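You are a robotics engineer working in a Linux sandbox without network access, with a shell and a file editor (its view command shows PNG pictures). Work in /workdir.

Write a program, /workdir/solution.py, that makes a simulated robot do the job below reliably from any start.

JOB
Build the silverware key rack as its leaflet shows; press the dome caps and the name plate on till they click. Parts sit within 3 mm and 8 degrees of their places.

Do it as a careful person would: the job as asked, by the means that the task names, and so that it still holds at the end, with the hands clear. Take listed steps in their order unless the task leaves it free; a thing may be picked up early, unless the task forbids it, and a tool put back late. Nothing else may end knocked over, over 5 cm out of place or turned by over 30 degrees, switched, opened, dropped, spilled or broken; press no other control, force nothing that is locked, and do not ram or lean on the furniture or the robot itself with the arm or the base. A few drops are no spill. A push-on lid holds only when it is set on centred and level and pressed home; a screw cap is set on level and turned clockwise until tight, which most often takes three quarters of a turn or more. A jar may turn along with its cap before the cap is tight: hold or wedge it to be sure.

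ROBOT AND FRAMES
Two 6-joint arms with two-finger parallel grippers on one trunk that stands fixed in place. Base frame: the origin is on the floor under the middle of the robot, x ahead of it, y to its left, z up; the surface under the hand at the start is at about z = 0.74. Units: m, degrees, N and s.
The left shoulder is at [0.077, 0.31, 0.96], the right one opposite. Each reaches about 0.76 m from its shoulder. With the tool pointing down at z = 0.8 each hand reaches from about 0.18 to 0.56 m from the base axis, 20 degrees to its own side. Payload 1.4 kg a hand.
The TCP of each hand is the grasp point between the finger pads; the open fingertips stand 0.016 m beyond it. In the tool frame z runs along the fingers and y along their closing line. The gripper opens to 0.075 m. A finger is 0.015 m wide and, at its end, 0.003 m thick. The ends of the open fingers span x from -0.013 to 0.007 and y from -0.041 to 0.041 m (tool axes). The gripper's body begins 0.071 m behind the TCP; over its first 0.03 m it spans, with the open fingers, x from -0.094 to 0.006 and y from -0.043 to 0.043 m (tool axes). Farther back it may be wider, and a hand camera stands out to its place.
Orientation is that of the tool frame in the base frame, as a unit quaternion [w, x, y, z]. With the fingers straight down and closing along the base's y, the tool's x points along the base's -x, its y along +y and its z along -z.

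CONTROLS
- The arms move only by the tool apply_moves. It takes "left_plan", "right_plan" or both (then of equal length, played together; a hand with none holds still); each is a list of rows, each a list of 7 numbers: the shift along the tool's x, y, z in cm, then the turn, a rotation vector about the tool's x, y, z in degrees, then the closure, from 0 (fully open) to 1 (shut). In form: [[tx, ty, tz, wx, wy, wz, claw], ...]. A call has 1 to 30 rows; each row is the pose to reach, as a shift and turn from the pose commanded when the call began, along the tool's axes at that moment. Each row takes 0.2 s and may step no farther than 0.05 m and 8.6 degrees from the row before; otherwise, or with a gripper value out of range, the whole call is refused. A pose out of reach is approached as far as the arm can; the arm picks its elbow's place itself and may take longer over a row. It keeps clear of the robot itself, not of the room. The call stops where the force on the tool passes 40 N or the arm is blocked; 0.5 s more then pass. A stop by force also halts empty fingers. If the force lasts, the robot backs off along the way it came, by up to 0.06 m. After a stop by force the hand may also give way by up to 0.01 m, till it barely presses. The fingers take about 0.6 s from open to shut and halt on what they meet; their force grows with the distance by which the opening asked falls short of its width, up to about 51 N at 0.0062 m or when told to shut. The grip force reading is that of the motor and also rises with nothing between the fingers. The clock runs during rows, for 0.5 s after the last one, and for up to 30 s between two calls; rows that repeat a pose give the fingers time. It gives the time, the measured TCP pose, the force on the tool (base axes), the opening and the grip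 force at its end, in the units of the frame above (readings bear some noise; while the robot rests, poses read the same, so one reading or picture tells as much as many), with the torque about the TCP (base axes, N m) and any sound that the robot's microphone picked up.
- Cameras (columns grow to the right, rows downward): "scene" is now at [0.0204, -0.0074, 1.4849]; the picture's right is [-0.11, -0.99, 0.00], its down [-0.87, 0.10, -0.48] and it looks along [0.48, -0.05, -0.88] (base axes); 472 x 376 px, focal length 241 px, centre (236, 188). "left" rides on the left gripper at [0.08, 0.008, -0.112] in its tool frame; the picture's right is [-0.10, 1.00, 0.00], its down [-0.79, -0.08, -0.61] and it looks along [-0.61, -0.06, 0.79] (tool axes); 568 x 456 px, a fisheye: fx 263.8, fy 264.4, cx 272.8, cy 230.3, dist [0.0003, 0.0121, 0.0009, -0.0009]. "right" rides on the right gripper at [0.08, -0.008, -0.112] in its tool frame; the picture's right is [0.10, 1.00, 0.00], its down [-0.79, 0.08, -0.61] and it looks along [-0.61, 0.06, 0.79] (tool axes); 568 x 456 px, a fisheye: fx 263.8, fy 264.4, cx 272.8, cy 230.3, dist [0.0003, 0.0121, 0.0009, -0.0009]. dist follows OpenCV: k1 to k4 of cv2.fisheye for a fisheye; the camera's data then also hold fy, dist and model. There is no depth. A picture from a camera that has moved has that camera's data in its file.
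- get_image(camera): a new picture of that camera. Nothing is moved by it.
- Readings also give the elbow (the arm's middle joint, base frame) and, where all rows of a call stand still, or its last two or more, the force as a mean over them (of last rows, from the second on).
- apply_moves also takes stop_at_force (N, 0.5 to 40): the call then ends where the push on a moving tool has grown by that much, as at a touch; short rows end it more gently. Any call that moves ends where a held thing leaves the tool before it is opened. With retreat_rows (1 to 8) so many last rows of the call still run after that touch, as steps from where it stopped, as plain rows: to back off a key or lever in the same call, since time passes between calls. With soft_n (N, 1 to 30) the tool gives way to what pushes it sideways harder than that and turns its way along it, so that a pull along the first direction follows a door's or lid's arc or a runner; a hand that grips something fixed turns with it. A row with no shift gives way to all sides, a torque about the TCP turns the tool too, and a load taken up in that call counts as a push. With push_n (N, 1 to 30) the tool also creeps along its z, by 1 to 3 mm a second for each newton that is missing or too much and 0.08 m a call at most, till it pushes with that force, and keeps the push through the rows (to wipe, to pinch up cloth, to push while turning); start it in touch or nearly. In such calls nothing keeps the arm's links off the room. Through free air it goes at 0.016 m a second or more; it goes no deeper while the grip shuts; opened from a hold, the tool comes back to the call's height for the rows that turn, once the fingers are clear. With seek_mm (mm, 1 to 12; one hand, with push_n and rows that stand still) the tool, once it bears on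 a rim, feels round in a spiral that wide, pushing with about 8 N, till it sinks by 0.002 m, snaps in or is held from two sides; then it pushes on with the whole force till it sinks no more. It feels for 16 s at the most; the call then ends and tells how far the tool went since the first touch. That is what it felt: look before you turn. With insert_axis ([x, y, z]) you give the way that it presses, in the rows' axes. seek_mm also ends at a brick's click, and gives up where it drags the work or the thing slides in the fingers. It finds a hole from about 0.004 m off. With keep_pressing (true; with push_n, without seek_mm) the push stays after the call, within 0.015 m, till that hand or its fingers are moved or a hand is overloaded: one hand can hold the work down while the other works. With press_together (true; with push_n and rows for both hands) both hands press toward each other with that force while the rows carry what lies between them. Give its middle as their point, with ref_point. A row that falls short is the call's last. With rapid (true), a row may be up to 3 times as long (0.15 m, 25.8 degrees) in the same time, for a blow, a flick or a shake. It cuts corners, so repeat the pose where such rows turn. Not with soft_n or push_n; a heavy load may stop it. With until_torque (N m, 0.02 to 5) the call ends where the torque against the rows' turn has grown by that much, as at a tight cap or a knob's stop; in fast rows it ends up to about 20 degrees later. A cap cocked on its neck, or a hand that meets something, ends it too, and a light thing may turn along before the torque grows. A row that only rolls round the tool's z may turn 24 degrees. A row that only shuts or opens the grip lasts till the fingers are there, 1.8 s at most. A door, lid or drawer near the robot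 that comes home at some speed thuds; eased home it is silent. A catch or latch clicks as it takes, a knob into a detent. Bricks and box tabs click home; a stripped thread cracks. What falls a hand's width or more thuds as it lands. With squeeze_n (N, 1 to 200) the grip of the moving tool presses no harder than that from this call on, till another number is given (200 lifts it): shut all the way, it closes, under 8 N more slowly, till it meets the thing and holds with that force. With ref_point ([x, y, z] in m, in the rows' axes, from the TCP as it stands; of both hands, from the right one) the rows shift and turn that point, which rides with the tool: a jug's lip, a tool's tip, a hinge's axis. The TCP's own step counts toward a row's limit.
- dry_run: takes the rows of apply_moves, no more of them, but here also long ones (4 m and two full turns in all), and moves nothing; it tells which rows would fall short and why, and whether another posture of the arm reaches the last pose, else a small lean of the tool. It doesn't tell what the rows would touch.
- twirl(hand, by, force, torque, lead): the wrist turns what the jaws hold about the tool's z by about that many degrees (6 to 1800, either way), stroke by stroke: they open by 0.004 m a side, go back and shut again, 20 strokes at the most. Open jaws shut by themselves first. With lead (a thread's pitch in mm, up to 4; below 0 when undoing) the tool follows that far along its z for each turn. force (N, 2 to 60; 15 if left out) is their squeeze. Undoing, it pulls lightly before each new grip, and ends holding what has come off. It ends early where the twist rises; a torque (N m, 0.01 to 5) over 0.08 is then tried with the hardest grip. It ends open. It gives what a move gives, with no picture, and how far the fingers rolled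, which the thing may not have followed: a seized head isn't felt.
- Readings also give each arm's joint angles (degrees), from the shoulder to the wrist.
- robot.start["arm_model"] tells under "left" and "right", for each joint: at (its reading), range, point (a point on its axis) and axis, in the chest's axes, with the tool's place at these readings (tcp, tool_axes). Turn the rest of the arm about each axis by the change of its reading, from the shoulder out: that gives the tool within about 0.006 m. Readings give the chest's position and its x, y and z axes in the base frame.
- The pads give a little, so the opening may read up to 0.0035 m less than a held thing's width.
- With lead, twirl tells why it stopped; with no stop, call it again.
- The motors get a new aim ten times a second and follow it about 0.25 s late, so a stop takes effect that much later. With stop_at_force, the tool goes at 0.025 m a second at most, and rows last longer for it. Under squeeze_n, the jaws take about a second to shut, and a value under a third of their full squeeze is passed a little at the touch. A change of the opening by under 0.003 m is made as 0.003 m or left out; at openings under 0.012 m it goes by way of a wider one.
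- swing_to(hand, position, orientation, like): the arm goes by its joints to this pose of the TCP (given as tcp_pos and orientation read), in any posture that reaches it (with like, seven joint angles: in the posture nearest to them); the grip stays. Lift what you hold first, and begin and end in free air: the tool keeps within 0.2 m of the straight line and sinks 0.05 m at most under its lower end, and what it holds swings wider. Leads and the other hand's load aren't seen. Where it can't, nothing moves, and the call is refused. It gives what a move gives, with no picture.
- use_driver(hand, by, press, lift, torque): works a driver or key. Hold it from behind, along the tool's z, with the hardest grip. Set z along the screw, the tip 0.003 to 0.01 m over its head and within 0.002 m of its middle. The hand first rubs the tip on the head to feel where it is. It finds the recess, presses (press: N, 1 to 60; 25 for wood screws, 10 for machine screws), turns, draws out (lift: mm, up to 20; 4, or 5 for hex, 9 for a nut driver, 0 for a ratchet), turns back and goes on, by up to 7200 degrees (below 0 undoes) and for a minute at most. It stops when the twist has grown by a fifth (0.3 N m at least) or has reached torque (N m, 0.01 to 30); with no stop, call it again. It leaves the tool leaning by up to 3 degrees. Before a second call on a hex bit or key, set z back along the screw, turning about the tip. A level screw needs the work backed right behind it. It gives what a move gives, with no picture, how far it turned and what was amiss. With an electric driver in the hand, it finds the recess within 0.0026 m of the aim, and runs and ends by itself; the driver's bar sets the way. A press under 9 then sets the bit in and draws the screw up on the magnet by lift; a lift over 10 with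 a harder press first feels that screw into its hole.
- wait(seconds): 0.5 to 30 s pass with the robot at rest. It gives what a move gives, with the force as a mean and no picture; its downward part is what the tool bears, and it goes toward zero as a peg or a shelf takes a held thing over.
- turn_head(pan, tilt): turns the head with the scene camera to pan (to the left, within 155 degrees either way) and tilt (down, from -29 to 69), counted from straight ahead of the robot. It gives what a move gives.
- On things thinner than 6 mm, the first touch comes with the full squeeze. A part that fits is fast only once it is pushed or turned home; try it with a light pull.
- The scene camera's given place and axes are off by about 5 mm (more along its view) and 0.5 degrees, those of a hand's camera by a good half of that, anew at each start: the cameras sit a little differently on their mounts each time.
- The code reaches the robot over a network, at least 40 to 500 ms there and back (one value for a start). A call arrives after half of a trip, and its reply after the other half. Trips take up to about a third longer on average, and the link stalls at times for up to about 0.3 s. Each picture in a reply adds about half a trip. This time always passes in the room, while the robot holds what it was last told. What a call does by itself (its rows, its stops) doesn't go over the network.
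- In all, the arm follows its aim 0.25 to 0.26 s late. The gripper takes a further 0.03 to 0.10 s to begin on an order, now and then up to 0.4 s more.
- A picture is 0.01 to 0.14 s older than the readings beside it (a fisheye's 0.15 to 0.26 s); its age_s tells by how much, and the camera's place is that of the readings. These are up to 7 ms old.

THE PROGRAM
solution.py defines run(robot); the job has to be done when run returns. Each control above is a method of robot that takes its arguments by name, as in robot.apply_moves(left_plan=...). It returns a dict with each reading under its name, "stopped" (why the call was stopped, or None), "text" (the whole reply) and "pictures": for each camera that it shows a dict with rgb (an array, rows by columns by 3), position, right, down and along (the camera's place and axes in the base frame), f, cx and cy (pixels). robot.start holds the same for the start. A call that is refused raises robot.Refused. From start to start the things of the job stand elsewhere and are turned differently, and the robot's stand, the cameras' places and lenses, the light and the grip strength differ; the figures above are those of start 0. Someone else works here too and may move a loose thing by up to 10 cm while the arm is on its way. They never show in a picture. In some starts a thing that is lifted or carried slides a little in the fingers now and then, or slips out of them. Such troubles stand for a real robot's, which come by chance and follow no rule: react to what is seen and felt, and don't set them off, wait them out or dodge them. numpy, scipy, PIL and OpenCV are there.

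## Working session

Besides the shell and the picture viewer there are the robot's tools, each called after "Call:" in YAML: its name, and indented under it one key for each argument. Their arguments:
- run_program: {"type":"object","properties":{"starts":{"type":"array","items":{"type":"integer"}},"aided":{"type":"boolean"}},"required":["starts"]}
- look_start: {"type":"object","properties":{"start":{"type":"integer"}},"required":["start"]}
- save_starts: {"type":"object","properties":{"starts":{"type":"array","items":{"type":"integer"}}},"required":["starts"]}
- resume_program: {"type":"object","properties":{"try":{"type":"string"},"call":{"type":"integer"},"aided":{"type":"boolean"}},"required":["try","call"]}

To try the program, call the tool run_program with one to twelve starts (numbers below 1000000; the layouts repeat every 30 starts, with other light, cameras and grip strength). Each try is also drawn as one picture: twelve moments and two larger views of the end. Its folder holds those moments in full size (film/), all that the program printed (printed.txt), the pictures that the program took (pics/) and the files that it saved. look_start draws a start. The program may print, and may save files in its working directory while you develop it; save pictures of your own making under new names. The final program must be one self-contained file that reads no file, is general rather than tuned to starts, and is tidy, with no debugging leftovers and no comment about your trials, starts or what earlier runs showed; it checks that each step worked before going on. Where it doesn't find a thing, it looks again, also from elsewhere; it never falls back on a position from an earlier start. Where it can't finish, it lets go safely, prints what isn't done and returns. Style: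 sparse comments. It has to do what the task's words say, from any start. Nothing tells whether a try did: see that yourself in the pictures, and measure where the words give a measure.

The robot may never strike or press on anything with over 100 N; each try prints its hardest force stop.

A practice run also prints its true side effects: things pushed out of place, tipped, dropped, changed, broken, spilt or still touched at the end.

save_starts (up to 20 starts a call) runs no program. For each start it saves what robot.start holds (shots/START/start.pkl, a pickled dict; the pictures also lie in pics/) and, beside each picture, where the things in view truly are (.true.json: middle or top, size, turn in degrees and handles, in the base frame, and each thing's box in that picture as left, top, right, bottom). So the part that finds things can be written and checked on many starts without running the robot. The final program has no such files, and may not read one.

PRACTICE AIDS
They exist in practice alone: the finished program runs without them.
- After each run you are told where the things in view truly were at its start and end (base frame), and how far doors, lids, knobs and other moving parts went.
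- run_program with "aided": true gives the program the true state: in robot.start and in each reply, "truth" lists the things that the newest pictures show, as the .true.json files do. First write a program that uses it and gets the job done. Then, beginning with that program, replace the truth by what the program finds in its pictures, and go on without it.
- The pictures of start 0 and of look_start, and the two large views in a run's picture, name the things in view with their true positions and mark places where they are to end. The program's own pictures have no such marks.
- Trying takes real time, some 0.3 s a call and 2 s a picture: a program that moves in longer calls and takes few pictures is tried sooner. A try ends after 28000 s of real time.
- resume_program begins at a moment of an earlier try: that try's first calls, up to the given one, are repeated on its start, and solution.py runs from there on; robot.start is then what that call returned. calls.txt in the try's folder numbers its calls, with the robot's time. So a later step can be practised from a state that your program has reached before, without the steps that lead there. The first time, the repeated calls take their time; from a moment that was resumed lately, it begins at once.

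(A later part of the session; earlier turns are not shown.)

```bash
cd /workdir && cat src/a_core.py src/b_shapes.py src/c_arm.py
```

```text
"""Builds the silverware key rack: name plate, two forks, two spoons, four dome caps.

The arms' own readings are degrees off, so every hand picture is first matched to the plank and
the boards. Parts are then found by fitting their outlines, on the table and in the hand.
Lengths are in metres and angles in radians; shapes are written in millimetres.
"""
import collections
import contextlib
import functools
import itertools

import cv2
import numpy as np
from numpy.linalg import inv, norm
from scipy.spatial.transform import Rotation

MM = 1e-3
DEG = np.pi / 180
TABLE = 0.74
X, Y, Z = np.eye(3)


class Trouble(Exception):
    """A step did not work out."""


# ---------------------------------------------------------------- geometry

def pose(p=(0, 0, 0), w=(0, 0, 0)):
    T = np.eye(4)
    T[:3, :3] = cv2.Rodrigues(np.array(w, float))[0]
    T[:3, 3] = p
    return T


def turn(axis, angle):
    return pose(w=axis * angle)


def apply(T, points):
    return np.asarray(points) @ T[:3, :3].T + T[:3, 3]


def rotvec(R):
    return Rotation.from_matrix(R[:3, :3]).as_rotvec()


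def gap(A, B):
    """Shift and turn, in world axes, that take pose B to pose A."""
    return np.r_[A[:3, 3] - B[:3, 3], rotvec(A[:3, :3] @ B[:3, :3].T)]


def nudge(T, d):
    """Pose T shifted by d[:3] and turned about its own origin by d[3:], in world axes."""
    out = pose(w=d[3:] if len(d) > 3 else (0, 0, 0)) @ T
    out[:3, 3] = T[:3, 3] + d[:3]
    return out


def unit(v):
    return v / (norm(v, axis=-1, keepdims=True) + 1e-12)


def wrap(angle):
    return (angle + np.pi) % (2 * np.pi) - np.pi


def heading(v):
    return np.arctan2(v[1], v[0])


def tilt(T):
    return np.arccos(np.clip(T[2, 2], -1, 1))


def grid(*axes):
    return np.stack(np.meshgrid(*axes, indexing='ij'), -1)


def blur(image, sigma):
    return cv2.GaussianBlur(image, (0, 0), sigma)


# ---------------------------------------------------------------- pictures

def edge_field(rgb, faint):
    """Cosine and sine of twice the direction in which the colour changes, fading where it is faint."""
    log = np.log(rgb + 40)
    gx, gy = [cv2.Sobel(log, -1, *order, scale=1 / 8) for order in ((1, 0), (0, 1))]
    xx, xy, yy = (gx * gx).sum(-1), (gx * gy).sum(-1), (gy * gy).sum(-1)
    return np.dstack([xx - yy, 2 * xy]) / (xx + yy + faint ** 2)[..., None]


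class View:
    """A picture with its lens and the camera's pose T."""

    def __init__(self, picture):
        rgb = picture['rgb'].astype(np.float32)
        self.f = np.array([picture['f'], picture.get('fy', picture['f'])])
        self.centre = np.array([picture['cx'], picture['cy']]) - 0.5
        self.dist = picture.get('dist')
        self.T = pose(picture['position'])
        axes = np.array([picture['right'], picture['down'], picture['along']]).T
        self.T[:3, :3] = Rotation.from_matrix(axes).as_matrix()
        self.rgb = blur(rgb, 0.6)
        log = np.log(blur(rgb, 0.8) + 4)
        self.light = log[..., 0].copy()
        self.red = log[..., 0] - log[..., 1]
        self.yellow = log[..., 1] - log[..., 2]
        lit = rgb.mean(-1) > 40
        green = lit & (self.red < np.percentile(self.red[lit], 20))
        yellow, red = self.yellow - np.median(self.yellow[green]), self.red - np.median(self.red[green])
        self.metal = np.where(self.rgb.min(-1) > 215, 0.8, np.minimum(yellow, 1))
        self.brass = np.clip(yellow - 0.75 * red, 0, 0.45)
        self.free = np.zeros(rgb.shape[:2], np.float32)
        self.free[3:-3, 3:-3] = 1
        if self.dist is not None:
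            rows, cols = np.indices(self.free.shape)
            self.free[np.hypot(cols - self.centre[0], rows - self.centre[1]) > 285] = 0

    def grain(self):
        return edge_field(self.rgb, 0.02)

    def spots(self):
        return blur(self.yellow, 1.5) - blur(self.yellow, 8)

    @property
    def eye(self):
        return self.T[:3, 3]

    def project(self, points):
        P = (np.asarray(points) - self.eye) @ self.T[:3, :3]
        if self.dist is None:
            return P[..., :2] / P[..., 2:] * self.f + self.centre
        r = np.hypot(P[..., 0], P[..., 1]) + 1e-12
        angle = np.arctan2(r, P[..., 2])
        bent = np.minimum(angle, 1.5) ** 2
        angle = angle * np.polyval([*self.dist[::-1], 1], bent)
        return P[..., :2] * (angle / r)[..., None] * self.f + self.centre

    def sample(self, image, uv, mode=cv2.INTER_LINEAR):
        at = uv.reshape(-1, uv.shape[-2], 2).astype(np.float32)
        return cv2.remap(image, at, None, mode).reshape(uv.shape[:-1] + image.shape[2:])

    def sees(self, points):
        return self.sample(self.free, self.project(points)) > 0.9

    def hide(self, points, margin=3):
        """Marks the convex body around these points as blocking the view."""
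        hull = cv2.convexHull(np.round(self.project(points)).astype(np.int32))
        cv2.fillConvexPoly(self.free, hull, 0)
        cv2.polylines(self.free, [hull], True, 0, 2 * margin)

    def lines(self, points, tangents):
        """Pixels of edge points, their normals, and pixels along the normal per metre moved."""
        uv = self.project(points)
        slope = (self.project(points[:, None] + 1e-5 * np.eye(3)) - uv[:, None]) / 1e-5
        along = unit(np.einsum('nk,nkc->nc', tangents, slope))
        normal = np.c_[-along[:, 1], along[:, 0]]
        return uv, normal, np.einsum('nkc,nc->nk', slope, normal)

    def profile(self, image, uv, normal, steps):
        return self.sample(image, uv[:, None] + steps[..., None] * normal[:, None], cv2.INTER_CUBIC)

    def step_edges(self, image, uv, normal, reach, least, width=3):
        """Offsets along the normals to where the image falls by at least so much."""
        steps = np.arange(-reach - 3, reach + 3.01, 0.5)
        a = self.profile(image, uv, normal, steps)
        free = self.profile(self.free, uv, normal, steps) > 0.5
        fall = (a[:, :-12] - a[:, 12:] + a[:, 3:-9] - a[:, 9:-3] + a[:, 5:-7] - a[:, 7:-5]) / 2.5
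        fall *= free[:, :-12] & free[:, 12:]
        steps = steps[6:-6]
        best = (fall * np.exp(-0.5 * (steps / reach) ** 2)).argmax(1)
        offset = steps[best]
        near = np.arange(-width, width + 0.01, 0.25)
        colour = self.profile(self.rgb, uv, normal, offset[:, None] + near)
        level = np.einsum('nsc,nc->ns', colour, colour[:, :4].mean(1) - colour[:, -4:].mean(1))
        weight = np.maximum(-np.diff(level), 0) ** 2 + 1e-9
        return offset + weight @ (near[1:] - 0.125) / weight.sum(1), fall[np.arange(len(uv)), best] > least

    def any_edges(self, uv, normal, reach):
        """Offsets along the normals to the likeliest change of colour, and how clear it is (0 to 1)."""
        steps = np.arange(-reach - 1, reach + 1.01, 0.25)
        colour = self.profile(self.rgb, uv, normal, steps)
        change = norm(colour[:, 4:] - colour[:, :-4], axis=-1) / (colour[:, 2:-2].mean(-1) + 40)
        steps = steps[2:-2]
        peak = (change[:, 1:-1] >= change[:, 2:]) & (change[:, 1:-1] > change[:, :-2])
        rating = peak * np.sqrt(change[:, 1:-1]) * np.exp(-(steps[1:-1] / reach) ** 2)
        best = rating.argmax(1) + 1
        a, b, c = [change[np.arange(len(uv)), best + k] for k in (-1, 0, 1)]
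        offset = steps[best] + 0.25 * np.clip(0.5 * (a - c) / np.minimum(a - 2 * b + c, -1e-9), -1, 1)
        ends = self.profile(self.rgb, uv + offset[:, None] * normal, normal[:, ::-1] * [1, -1], np.array([-0.5, 0.5]))
        askew = norm(ends[:, 1] - ends[:, 0], axis=-1) / (ends.mean((1, 2)) + 40)
        return offset, peak.any(1) * np.maximum(b ** 2 - 3 * askew ** 2, 0) / (b ** 2 + 0.05 ** 2)


# ---------------------------------------------------------------- shapes

STUDS = [np.array([x, -6, 0]) * MM for x in (-105, -35, 35, 105)]
STUD_HEIGHT = 8 * MM
GUIDE_Y = -44 * MM
PLATE_SEAT = np.array([0, 46, 0.7]) * MM
PINS = np.array([[*s[:2], 3 * MM, STUD_HEIGHT] for s in STUDS]
                + [[x * MM, PLATE_SEAT[1], 1.95 * MM, 6 * MM] for x in (-48, 48)]
                + [[s[0] + x * MM, GUIDE_Y, 1.75 * MM, 6 * MM] for s in STUDS for x in (-6.2, 6.2)])
SLABS = {'plank': (0.145, 0.065, 0.01), 'hook board': (0.125, 0.065, 0.008), 'trim board': (0.1, 0.065, 0.008)}
CORNERS = np.array([[1, -1], [1, 1], [-1, 1], [-1, -1]])

FINGER_BACK = np.array([[-9.9, -0.1, 9.2], [-17.6, -0.1, 0.2], [-31.9, 1, -14.8], [-44.7, 1.8, -28.8]]) * MM
FINGER_FRONT = np.array([[6.7, 3.3, 10.2], [6.9, 4.4, 3.2], [6.8, 5.9, -4.8], [6.9, 7, -11.8],
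                         [7.2, 9.6, -18.8], [7.1, 15.6, -32.8], [7.1, 20.6, -44.8]]) * MM
FINGER_END = np.array([[x, y, z] for x, z in ((5, 11.2), (2, 15), (-1.5, 16), (-6, 14.5)) for y in (0, 2.7)]) * MM
FINGER_ROOT = np.array([[7, 0, -20], [7, 0, -60], [7, 26, -60], [-72, 0, -60], [-72, 26, -60]]) * MM
PAD = np.array([-1.8, 0, 9.5]) * MM
TIP = 8 * MM
WRIST = np.array([-44, 0, -167]) * MM
EYE = np.array([80, 0, -111]) * MM


def finger(points, side, opening):
    return (points + Y * opening / 2) * [1, side, 1]


def hand_points(opening):
    """Points of a hand that could touch the table."""
    ring = np.arange(0, 181, 30) * DEG
    tip = PAD + TIP * np.c_[np.cos(ring), 0 * ring, np.sin(ring)]
    one = np.vstack([tip, tip + 3 * MM * Y, FINGER_BACK[1:], FINGER_FRONT[2::2], FINGER_ROOT[3:]])
    body = grid([-0.094, 0.006], [-0.043, 0.043], [-0.071, -0.13]).reshape(-1, 3)
    camera = EYE + grid(*[[-0.018, 0.018]] * 3).reshape(-1, 3)
    return np.vstack([finger(one, 1, opening), finger(one, -1, opening), body, camera])


def hand_clearance(T, points, opening, width):
    """Least distance from points to a hand at T whose fingers close from an opening to a width."""
    local = apply(inv(T), points) / MM
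    x, y, z = local.T
    y = np.abs(y)
    back = np.interp(z, [-71, -29, -15, 0, 9], [-85, -45, -32, -17.6, -10])
    outer = opening / MM / 2 + np.interp(z, [-71, -45, -33, -19, -12, 10], [28, 20.6, 15.6, 9.6, 7, 3.3])
    tip = np.where(z > PAD[2] / MM, np.hypot(x - PAD[0] / MM, z - PAD[2] / MM) - TIP / MM, -99)
    fingers = np.max([x - 7, 0.7 * (back - x), y - outer, width / MM / 2 - y, tip], axis=0)
    body = np.max([x - 6, -94 - x, y - 43, z + 71], axis=0)
    return np.min([fingers, body, norm(local - EYE / MM, axis=1) - 28]) * MM


def slab_edges(name, eye, step=4 * MM):
    """Clearest edges of a slab (points, tangents): a light board's top, the dark plank's outline."""
    a, b, height = SLABS[name]
    corners = np.c_[CORNERS * [a, b], np.zeros(4)]
    out = []
    for p, q in zip(corners, np.roll(corners, -1, 0)):
        along = unit(q - p)
        t = np.arange(step, norm(q - p) - step / 2, step)
        drop = (name == 'plank') * (height - 0.7 * MM if (eye - p) @ np.cross(along, Z) > 0 else 0.5 * MM)
        out.append((p + t[:, None] * along - drop * Z, np.tile(along, (len(t), 1))))
    return join(out)


def pin_edges(pins, eye):
    """Flanks of upright pins, given as rows of x, y, radius and height."""
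    angle = np.arctan2(eye[1] - pins[:, 1], eye[0] - pins[:, 0])[:, None] + np.array([-90, -90, 90, 90]) * DEG
    radial = np.stack([np.cos(angle), np.sin(angle), 0 * angle], -1)
    points = radial * pins[:, 2, None, None] + pins[:, None, :3] * [1, 1, 0]
    points[..., 2] = np.outer(pins[:, 3], [0.2, 0.55, 0.2, 0.55])
    return points.reshape(-1, 3), np.cross(Z, radial).reshape(-1, 3)


def finger_outline(opening):
    """Points, tangents and weights of the finger edges that show against the background."""
    out = []
    for side in (1, -1):
        for line, count in ((FINGER_BACK, 4), (FINGER_FRONT[::-1], 2)):
            line = finger(line, side, opening)
            out += [(a + (k + 0.5) / count * (b - a), unit(b - a) * side, 1)
                    for a, b in zip(line, line[1:]) for k in range(count)]
        out.append((finger(FINGER_END[:2].mean(0), side, opening), Y, 3))
    return [np.array(part) for part in zip(*out)]


def arc(a, b, start, stop, count, x=0, y=0):
    """Points and tangents, in the plane, of an ellipse's arc between two angles in degrees."""
    t = (start + (np.arange(count) + 0.5) / count * (stop - start)) * DEG
    return np.c_[x + a * np.cos(t), y + b * np.sin(t), 0 * t], unit(np.c_[-a * np.sin(t), b * np.cos(t), 0 * t])


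def stroke(p, q, count):
    p, q = np.array([*p, 0]), np.array([*q, 0])
    return p + (np.arange(count)[:, None] + 0.5) / count * (q - p), np.tile(unit(q - p), (count, 1))


def join(pieces, scale=1):
    points, tangents = [np.vstack(part) for part in zip(*pieces)]
    return points * scale, tangents


class Hook:
    """Origin under the hole, y toward the tip of the head; the handle curls up and back over."""
    THICK = 2.3 * MM
    GRIP = np.array([0, -57, 33]) * MM
    LIFT = 0
    PITCHES = np.array([18, 10, 26, 0, 34])
    PEG = STUD_HEIGHT
    PIVOT = np.array([0, -5, 1]) * MM

    def __init__(self, name):
        self.name = name
        if name == 'spoon':
            flat = [arc(18.3, 27.1, -75, 255, 40, y=-0.75)]
        else:
            flat = [arc(13, 16.2, 180, 248, 6, y=-6.7), arc(13, 16.2, 292, 360, 6, y=-6.7),
                    stroke((13, -6), (13, 9), 4), stroke((-13, 9), (-13, -6), 4)]
            for x in (-10.86, -3.62, 3.62, 10.86):
                flat += [stroke((x + 2.25, 10), (x + 1.5, 31), 5), stroke((x - 1.5, 31), (x - 2.25, 10), 5),
                         stroke((x + 1, 33.4), (x - 1, 33.4), 1)]
            flat += [stroke((x + 1, 8.7), (x - 1, 8.7), 1) for x in (-7.24, 0, 7.24)]
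        flat += [arc(3.65, 3.65, 360, 0, 12), stroke((3.6, -48), (3.6, -29), 6), stroke((-3.6, -29), (-3.6, -48), 6)]
        flat, tangents = join(flat)
        bend = np.r_[np.linspace(0.1, 1, 12), np.ones(6)] * 134 * DEG
        along = np.c_[0 * bend, -np.cos(bend), np.sin(bend)]
        inward = np.c_[0 * bend, np.sin(bend), np.cos(bend)]
        straight = np.r_[np.zeros(12), np.linspace(1 / 6, 1, 6)] * 13.5
        curl = [0, -47, 18.65] - 17.5 * inward + straight[:, None] * along
        half = np.outer(np.interp(np.arange(18), [0, 5, 9, 13, 15, 17], [3.6, 5.2, 6.2, 6.8, 6.6, 4.8]), X)
        end = curl[-1] + np.outer([-3, -1, 1, 3], X)
        self.rim = np.vstack([flat + [0, 0, 1.15], curl + half, curl - half, end]) * MM
        self.tangents = np.vstack([tangents, -along, along, [X] * 4])
        self.faces = np.vstack([[Z] * len(flat), inward, inward, [inward[-1]] * 4])
        self.walls = np.cross(self.tangents, self.faces)
        self.body = np.vstack([self.rim + side * self.faces * self.THICK / 2 for side in (1, -1)])

    def edges(self, eye):
        """Outline of the face that is turned to the eye, and of walls that are turned to it."""
        sight = unit(eye - self.rim)
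        half = np.sign((sight * self.faces).sum(1))[:, None] * self.faces * self.THICK / 2
        wall = (sight * self.walls).sum(1) > 0.75
        return np.vstack([self.rim + half, (self.rim - half)[wall]]), np.vstack([self.tangents, self.tangents[wall]])

    def sections(self, points):
< truncated 47 characters >1 + (points[:, 2] > 27 * MM), 0)

    def holds(self):
        """Where to pinch it: point, closing line, width and opening. The first is the one for fitting it."""
        return [(self.GRIP, X, 13 * MM, 32 * MM), (np.array([0, -64.5, 18.6]) * MM, Y, 3 * MM, 22 * MM)]

    def rests(self):
        """Ways to lie: flat, tipped over a board's edge, on either side, or on its face."""
        return [[np.eye(4)] + [turn(axis, angle * DEG) for axis in (X, Y) for angle in (-18, 18)],
                [turn(Y, side * 90 * DEG) for side in (1, -1)] + [turn(X, 150 * DEG)]]


class Plate:
    """Origin in the middle of the underside, the lettering upright along y."""
    name = 'plate'
    THICK = 4 * MM
    PIVOT = THICK * Z
    LIFT = 6 * MM
    PITCHES = np.array([0, 6, -6, 12, -12])
    PEG = 5.3 * MM
    LETTERS = [[(-36.4, -6), (-36.4, -1.5)], [(-36.4, 2), (-36.4, 6)], [(-32, 2), (-28.6, 5.3)],
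               [(-31.6, -0.9), (-28.2, -5.7)], [(-19.9, -4), (-19.9, 4)],
               *[[(-18, y), (-12, y)] for y in (-5.2, 0, 5.2)],
               [(-3.9, 5.3), (-1.9, 1.4)], [(3.5, 5.3), (1.5, 1.4)], [(-0.2, -6), (-0.2, -1.5)],
               [(19, 4.5), (16, 5.4), (13.2, 4.6), (12.3, 2.2), (14, 0.6), (18, -0.4), (19.8, -2.4),
                (19, -4.6), (16, -5.4), (12.8, -4.6)]]

    def __init__(self):
        corners = CORNERS * [56, 11]
        sides = zip(corners, np.roll(corners, -1, 0), (7, 24, 7, 24))
        self.rim, self.tangents = join([stroke(*side) for side in sides], MM)
        self.body = np.vstack([self.rim, self.rim + self.PIVOT])
        ink, along = join([stroke(p, q, int(norm(np.subtract(p, q)) / 2.5) + 1)
                           for line in self.LETTERS for p, q in zip(line, line[1:])])
        self.marks = join([(ink + side * np.cross(along, Z) + 4 * Z, along) for side in (1.2, -1.2)]
                          + [(p + 4 * Z, t) for p, t in (arc(2.4, 2.4, 360, 0, 6, x=x) for x in (-48, 48))], MM)

    def edges(self, eye):
        far = ((eye - self.rim) * np.cross(self.tangents, Z)).sum(1) < 0
        return join([(self.rim + np.outer(far, self.PIVOT), self.tangents), self.marks])

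    def sections(self, points):
        rim = (np.abs(points[:, :2]) > [55 * MM, 10 * MM]).any(1)
        return np.where(rim, 0, 1 + (points[:, 0] > -8 * MM))

    def holds(self):
        return [(2 * MM * Z, Y, 22 * MM, 40 * MM)]


class Cap:
    """Origin at the mouth of the bore, z toward the dome."""
    name = 'cap'
    RADIUS, SKIRT, DOME, BORE = 9 * MM, 10 * MM, 4 * MM, 3.2 * MM
    PIVOT = 7 * MM * Z
    LIFT = 4 * MM
    PITCHES = np.array([0, 8, 16, 24, -8])
    PEG = STUD_HEIGHT - Hook.THICK

    def __init__(self):
        rings = [(self.RADIUS, 0), (self.RADIUS, self.SKIRT), (6 * MM, 13 * MM), (MM, 14 * MM)]
        self.body = np.vstack([arc(r, r, 0, 360, 16)[0] + Z * z for r, z in rings])

    def edges(self, eye):
        """The silhouette and, where it shows, the mouth of the bore."""
        sight = unit(eye - self.PIVOT)
        across = unit(np.cross(sight, Z + 1e-6 * X))
        t = np.linspace(1, 361, 91) * DEG
        normal = np.outer(np.cos(t), across) + np.outer(np.sin(t), np.cross(sight, across))
        axes = np.array([self.RADIUS, self.RADIUS, self.DOME])
        dome = unit(normal * axes) * axes + self.SKIRT * Z
        corners = np.where(normal[:, 2:] > 0, dome, unit(normal * [1, 1, 0]) * self.RADIUS)
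        sides = np.diff(corners, axis=0)
        lengths = norm(np.cross(sides, sight), axis=1)
        ends = np.cumsum(lengths)
        spaced = (np.arange(36) + 0.5) / 36 * ends[-1]
        k = np.searchsorted(ends, spaced)
        points = corners[k + 1] - sides[k] * ((ends[k] - spaced) / lengths[k])[:, None]
        bore = [arc(self.BORE, self.BORE, 360, 0, 12)] * bool(sight[2] < -0.25)
        return join([(points, unit(sides[k]))] + bore)

    def sections(self, points):
        return np.where(np.abs(norm(points, axis=1) - self.BORE) < 1e-7, 3, np.arange(len(points)) // 6 % 3)

    def holds(self):
        return [(self.PIVOT, turn(Z, angle * DEG)[:3, 0], 18 * MM, 32 * MM) for angle in range(0, 180, 12)]


FORK, SPOON, PLATE, CAP = Hook('fork'), Hook('spoon'), Plate(), Cap()


# ---------------------------------------------------------------- arms

class Chain:
    """Kinematics of one arm."""
    JOINTS = [0, 1, 3, 4, 5, 6]

    def __init__(self, model, chest):
        self.zero = np.radians(model['at'])[self.JOINTS]
        self.limits = np.radians(model['range'])[self.JOINTS]
        self.limits[2] = 24 * DEG, 158 * DEG
        self.points = np.array(model['point'])[self.JOINTS] + chest
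        self.axes = unit(np.array(model['axis'])[self.JOINTS])
        self.tool = pose(np.add(model['tcp'], chest))
        self.tool[:3, :3] = Rotation.from_matrix(np.array(model['tool_axes']).T).as_matrix()

    def forward(self, q):
        """Tool pose and Jacobian."""
        R, t, axes, points = np.eye(3), np.zeros(3), [], []
        for axis, point, angle in zip(self.axes, self.points, q - self.zero):
            axes.append(R @ axis)
            points.append(R @ point + t)
            R = R @ cv2.Rodrigues(axis * angle)[0]
            t = points[-1] - R @ point
        T = pose(t)
        T[:3, :3] = R
        T = T @ self.tool
        return T, np.hstack([np.cross(axes, T[:3, 3] - np.array(points)), axes]).T

    def inverse(self, T, q=None):
        """Joint angles for a pose, or None where the arm is too short. Limits are not checked."""
        if q is None:
            swing = heading(T[:3, 3] - self.points[0])
            q = np.array([-swing, 0.4, 1.6, 1.1, np.pi / 2, wrap(heading(-T[:3, 0]) - swing)])
        weight = np.array([1, 1, 1, 0.2, 0.2, 0.2])
        for _ in range(25):
            now, J = self.forward(q)
            error, J = gap(T, now) * weight, J * weight[:, None]
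            if norm(error) < 1e-5:
                return wrap(q)
            step = np.linalg.solve(J.T @ J + 1e-6 * np.eye(6), J.T @ error)
            q = q + step * min(1, 0.5 / np.abs(step).max())
        return None


def tool_pose(position, camera, lean=(0, 0, 0)):
    """Fingers down with the camera toward this heading, then leant by a rotation vector."""
    return pose(position, lean) @ turn(Z, camera) @ turn(X, np.pi)


class Arm:
    """One arm, moved in world poses. `bias` is how far its joints misread, `slack` what remains."""
    FRICTION = np.array([0.45, 1.6, -0.9, 0.8, 0.7, 0.7]) * DEG
    SHAKE = (0.7, 1.4, 1.4, -1.24, -1.24, 1.08, 1.08, -0.92, -0.92, 0.76, 0.76, -0.6, -0.6, 0, 0)

    def __init__(self, robot, side, errors):
        self.robot, self.side = robot, side
        self.bias, self.slack = errors[:6], errors[6:]
        self.sign = 1 if side == 'left' else -1
        self.chain = Chain(robot.start['arm_model'][side], np.array(robot.start['chest position']))
        self.trim = np.zeros(6)
        self.closure = 0
        self.mount = None
        self.shadows = []
        self.held = None
        self.clicked = False
        self.note(robot.start)
        self.aim = self.q.copy()
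        self.seen_at = self.q.copy()

    def note(self, reply):
        self.reply = reply
        self.read = pose(reply[self.side + '_tcp_pos'])
        self.read[:3, :3] = Rotation.from_quat(np.roll(reply[self.side + '_orientation'], -1)).as_matrix()
        angles = np.radians(reply[self.side + '_joint angles'])[Chain.JOINTS]
        exact = self.chain.inverse(self.read, angles)
        self.q = angles if exact is None else exact
        self.opening = reply[self.side + '_grip_width']
        self.clicked |= any(sound in reply.get('text', '') for sound in ('snap', 'click'))
        return reply

    def at(self, q):
        return nudge(self.chain.forward(q + self.bias)[0], self.slack)

    @property
    def tool(self):
        return self.at(self.q)

    def solve(self, T, margin=2 * DEG):
        """Joint readings at which the tool is at T, or None out of reach."""
        q = self.chain.inverse(nudge(T, -self.slack))
        if q is None:
            return None
        q = q - self.bias
        low, high = self.chain.limits.T
        return q if np.all((q > low + margin) & (q < high - margin)) else None

    def joints(self, T):
        q = self.solve(T, 0)
        if q is None:
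            raise Trouble('a place is out of reach')
        return q

    def play(self, path):
        """Commands joint waypoints, one a row, with more rows where a step is too long."""
        aims = [self.aim]
        for q in path:
            step = gap(self.chain.forward(q)[0], self.chain.forward(aims[-1])[0])
            count = int(max(norm(step[:3]) / 0.047, norm(step[3:]) / (8.1 * DEG))) + 1
            aims += list(np.linspace(aims[-1], q, count + 1)[1:])
        for first in range(1, len(aims), 30):
            chunk = aims[first:first + 30]
            start = inv(self.chain.forward(self.aim)[0])
            steps = [start @ self.chain.forward(q)[0] for q in chunk]
            rows = [[*(d[:3, 3] * 100), *(rotvec(d) / DEG), self.closure] for d in steps]
            reply = self.note(self.robot.apply_moves(**{self.side + '_plan': rows}))
            self.aim = chunk[-1].copy()
            if reply['stopped'] or 'out of reach' in reply['text']:
                self.sync()
                raise Trouble(reply['stopped'] or 'a pose was out of reach')
        return reply

    def ramp(self, start, end, step):
        """Joint waypoints along which the tool goes straight."""
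        A, B = self.chain.forward(start)[0], self.chain.forward(end)[0]
        count = int(max(norm(gap(A, B)[:3]) / step, norm(end - start) / (180 * DEG * step))) + 1
        path = []
        for t in np.arange(1, count + 1) / count:
            q = start + t * (end - start)
            T = self.chain.forward(q)[0]
            T[:3, 3] = A[:3, 3] + t * (B[:3, 3] - A[:3, 3])
            straight = self.chain.inverse(T, q)
            path.append(q if straight is None or not 22 * DEG < straight[2] < 160 * DEG else straight)
        return path

    def sync(self):
        """Makes the command known again after the robot has changed it by itself."""
        T = self.read
        self.aim = self.q.copy()
        with contextlib.suppress(self.robot.Refused):
            self.note(self.robot.swing_to(
                hand=self.side, position=list(T[:3, 3]), like=list(self.reply[self.side + '_joint angles']),
                orientation=list(np.roll(Rotation.from_matrix(T[:3, :3]).as_quat(), 1))))

    def go(self, *poses, step=0.04):
        """Goes straight through these poses, each joint's command leading by its friction."""
        path = [self.q]
        for T in poses:
            path += self.ramp(path[-1], self.joints(T), step)
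        lead = 0.8 * np.abs(self.FRICTION) * np.clip(np.diff(path, axis=0) / (0.2 * DEG), -1, 1)
        aims = list(path[1:] + lead + self.trim)
        return self.play(aims + aims[-1:] * 2)

    def raised(self, T, height):
        """T lifted, and leant and drawn back as far as the reach demands."""
        back = unit((self.chain.points[0] - T[:3, 3]) * [1, 1, 0])
        for k in range(25):
            out = nudge(T, np.r_[Z * height + back * k * 6 * MM, np.cross(Z, back) * k * DEG * (tilt(T) > 155 * DEG)])
            if self.solve(out) is not None:
                return out
        raise Trouble('no way up from a place')

    def travel(self, T):
        """Goes to T over the top of everything on the table."""
        safe = TABLE + (0.135 if self.held and isinstance(self.held.shape, Hook) else 0.09)
        ends = [self.raised(end, safe - end[2, 3]) for end in (self.tool, T) if end[2, 3] < safe - 5 * MM]
        self.go(*ends, T)

    def gaze(self, target, swing=0, distance=0.2):
        """A pose from which the camera has a point in view, clear of the fingers."""
        out = heading(target - self.chain.points[0])
        for lean in np.arange(0, 56, 4) * DEG:
            T = tool_pose((0, 0, 0), out + np.pi + swing, lean * np.array([np.sin(out), -np.cos(out), 0]))
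            ray = apply(T, [-0.276, 0, 0.961])
            T[:3, 3] = target - apply(T, EYE) - distance * ray
            T[:3, 3] += ray * max(0, TABLE + 0.09 - T[2, 3]) / ray[2]
            if self.solve(T, 5 * DEG) is not None:
                return T
        raise Trouble('a place cannot be looked at')

    def park(self):
        self.travel(tool_pose((0.26, 0.05 + self.sign * 0.4, 1.0), np.pi, -Y * 10 * DEG))

    def shake(self, T):
        """Goes to T with a dying shake, which leaves each joint in the middle of its friction."""
        aim = self.joints(T) + self.trim
        shake = [aim + a * self.FRICTION for a in self.SHAKE]
        self.play(self.ramp(self.aim, shake[0], 0.015)[:-1] + shake)

    def settle(self, T, within, tries=3):
        """Goes to T exactly, in free air."""
        for _ in range(tries):
            self.shake(T)
            self.trim[:] = np.clip(self.trim + 0.5 * (self.joints(T) - self.q), -1.4 * DEG, 1.4 * DEG)
            if norm(gap(T, self.tool) * [1, 1, 0.7, 0.05, 0.05, 0.05]) < within:
                break

    def grip(self, opening):
        self.closure = float(np.clip(1 - opening / 0.075, 0, 1))
        with contextlib.suppress(Trouble):
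            self.play([self.aim] * 3)

    def picture(self):
        view = View(self.robot.get_image(camera=self.side)['pictures'][self.side])
        if self.mount is None:
            self.mount = inv(self.read) @ view.T
        if len(self.shadows) < 3 and self.opening > 0.074:
            self.calibrate(view)
        view.T = self.tool @ self.mount
        for side in (1, -1):
            for body in ((FINGER_END, FINGER_BACK[:3], FINGER_FRONT[:4]),
                         (FINGER_BACK[2:], FINGER_FRONT[3:], FINGER_ROOT)):
                view.hide(apply(self.tool, finger(np.vstack(body), side, self.opening)), 2)
        view.free[305:] = 0
        return view

    def calibrate(self, view):
        """Finds where the camera truly sits from the outline of the open fingers."""
        self.shadows.append(-np.log(view.rgb.mean(-1) + 8))
        dark = np.min(self.shadows, axis=0)
        points, tangents, weights = finger_outline(self.opening)
        view.T = self.mount
        normal = view.lines(points, tangents)[1]
        shifts = grid(*[np.arange(-n, n + 1) * 1.5 * MM for n in (6, 5, 8)]).reshape(-1, 3)
        uv = view.project(points - shifts[:, None])
        contrast = view.sample(dark, uv - 2 * normal) - view.sample(dark, uv + 2 * normal)
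        view.T = nudge(view.T, shifts[(np.clip(contrast, -0.4, 0.4) @ weights).argmax()])
        for scale in (2, 1, 0.5, 0.5):
            uv, normal, slope = view.lines(points, tangents)
            offset, ok = view.step_edges(dark, uv, normal, 3, 0.15)
            weighted = slope.T * weights * ok / (1 + (offset / scale) ** 2)
            view.T = nudge(view.T, -np.linalg.solve(weighted @ slope + 1e4 * np.eye(3), weighted @ offset))
        self.mount = view.T
```

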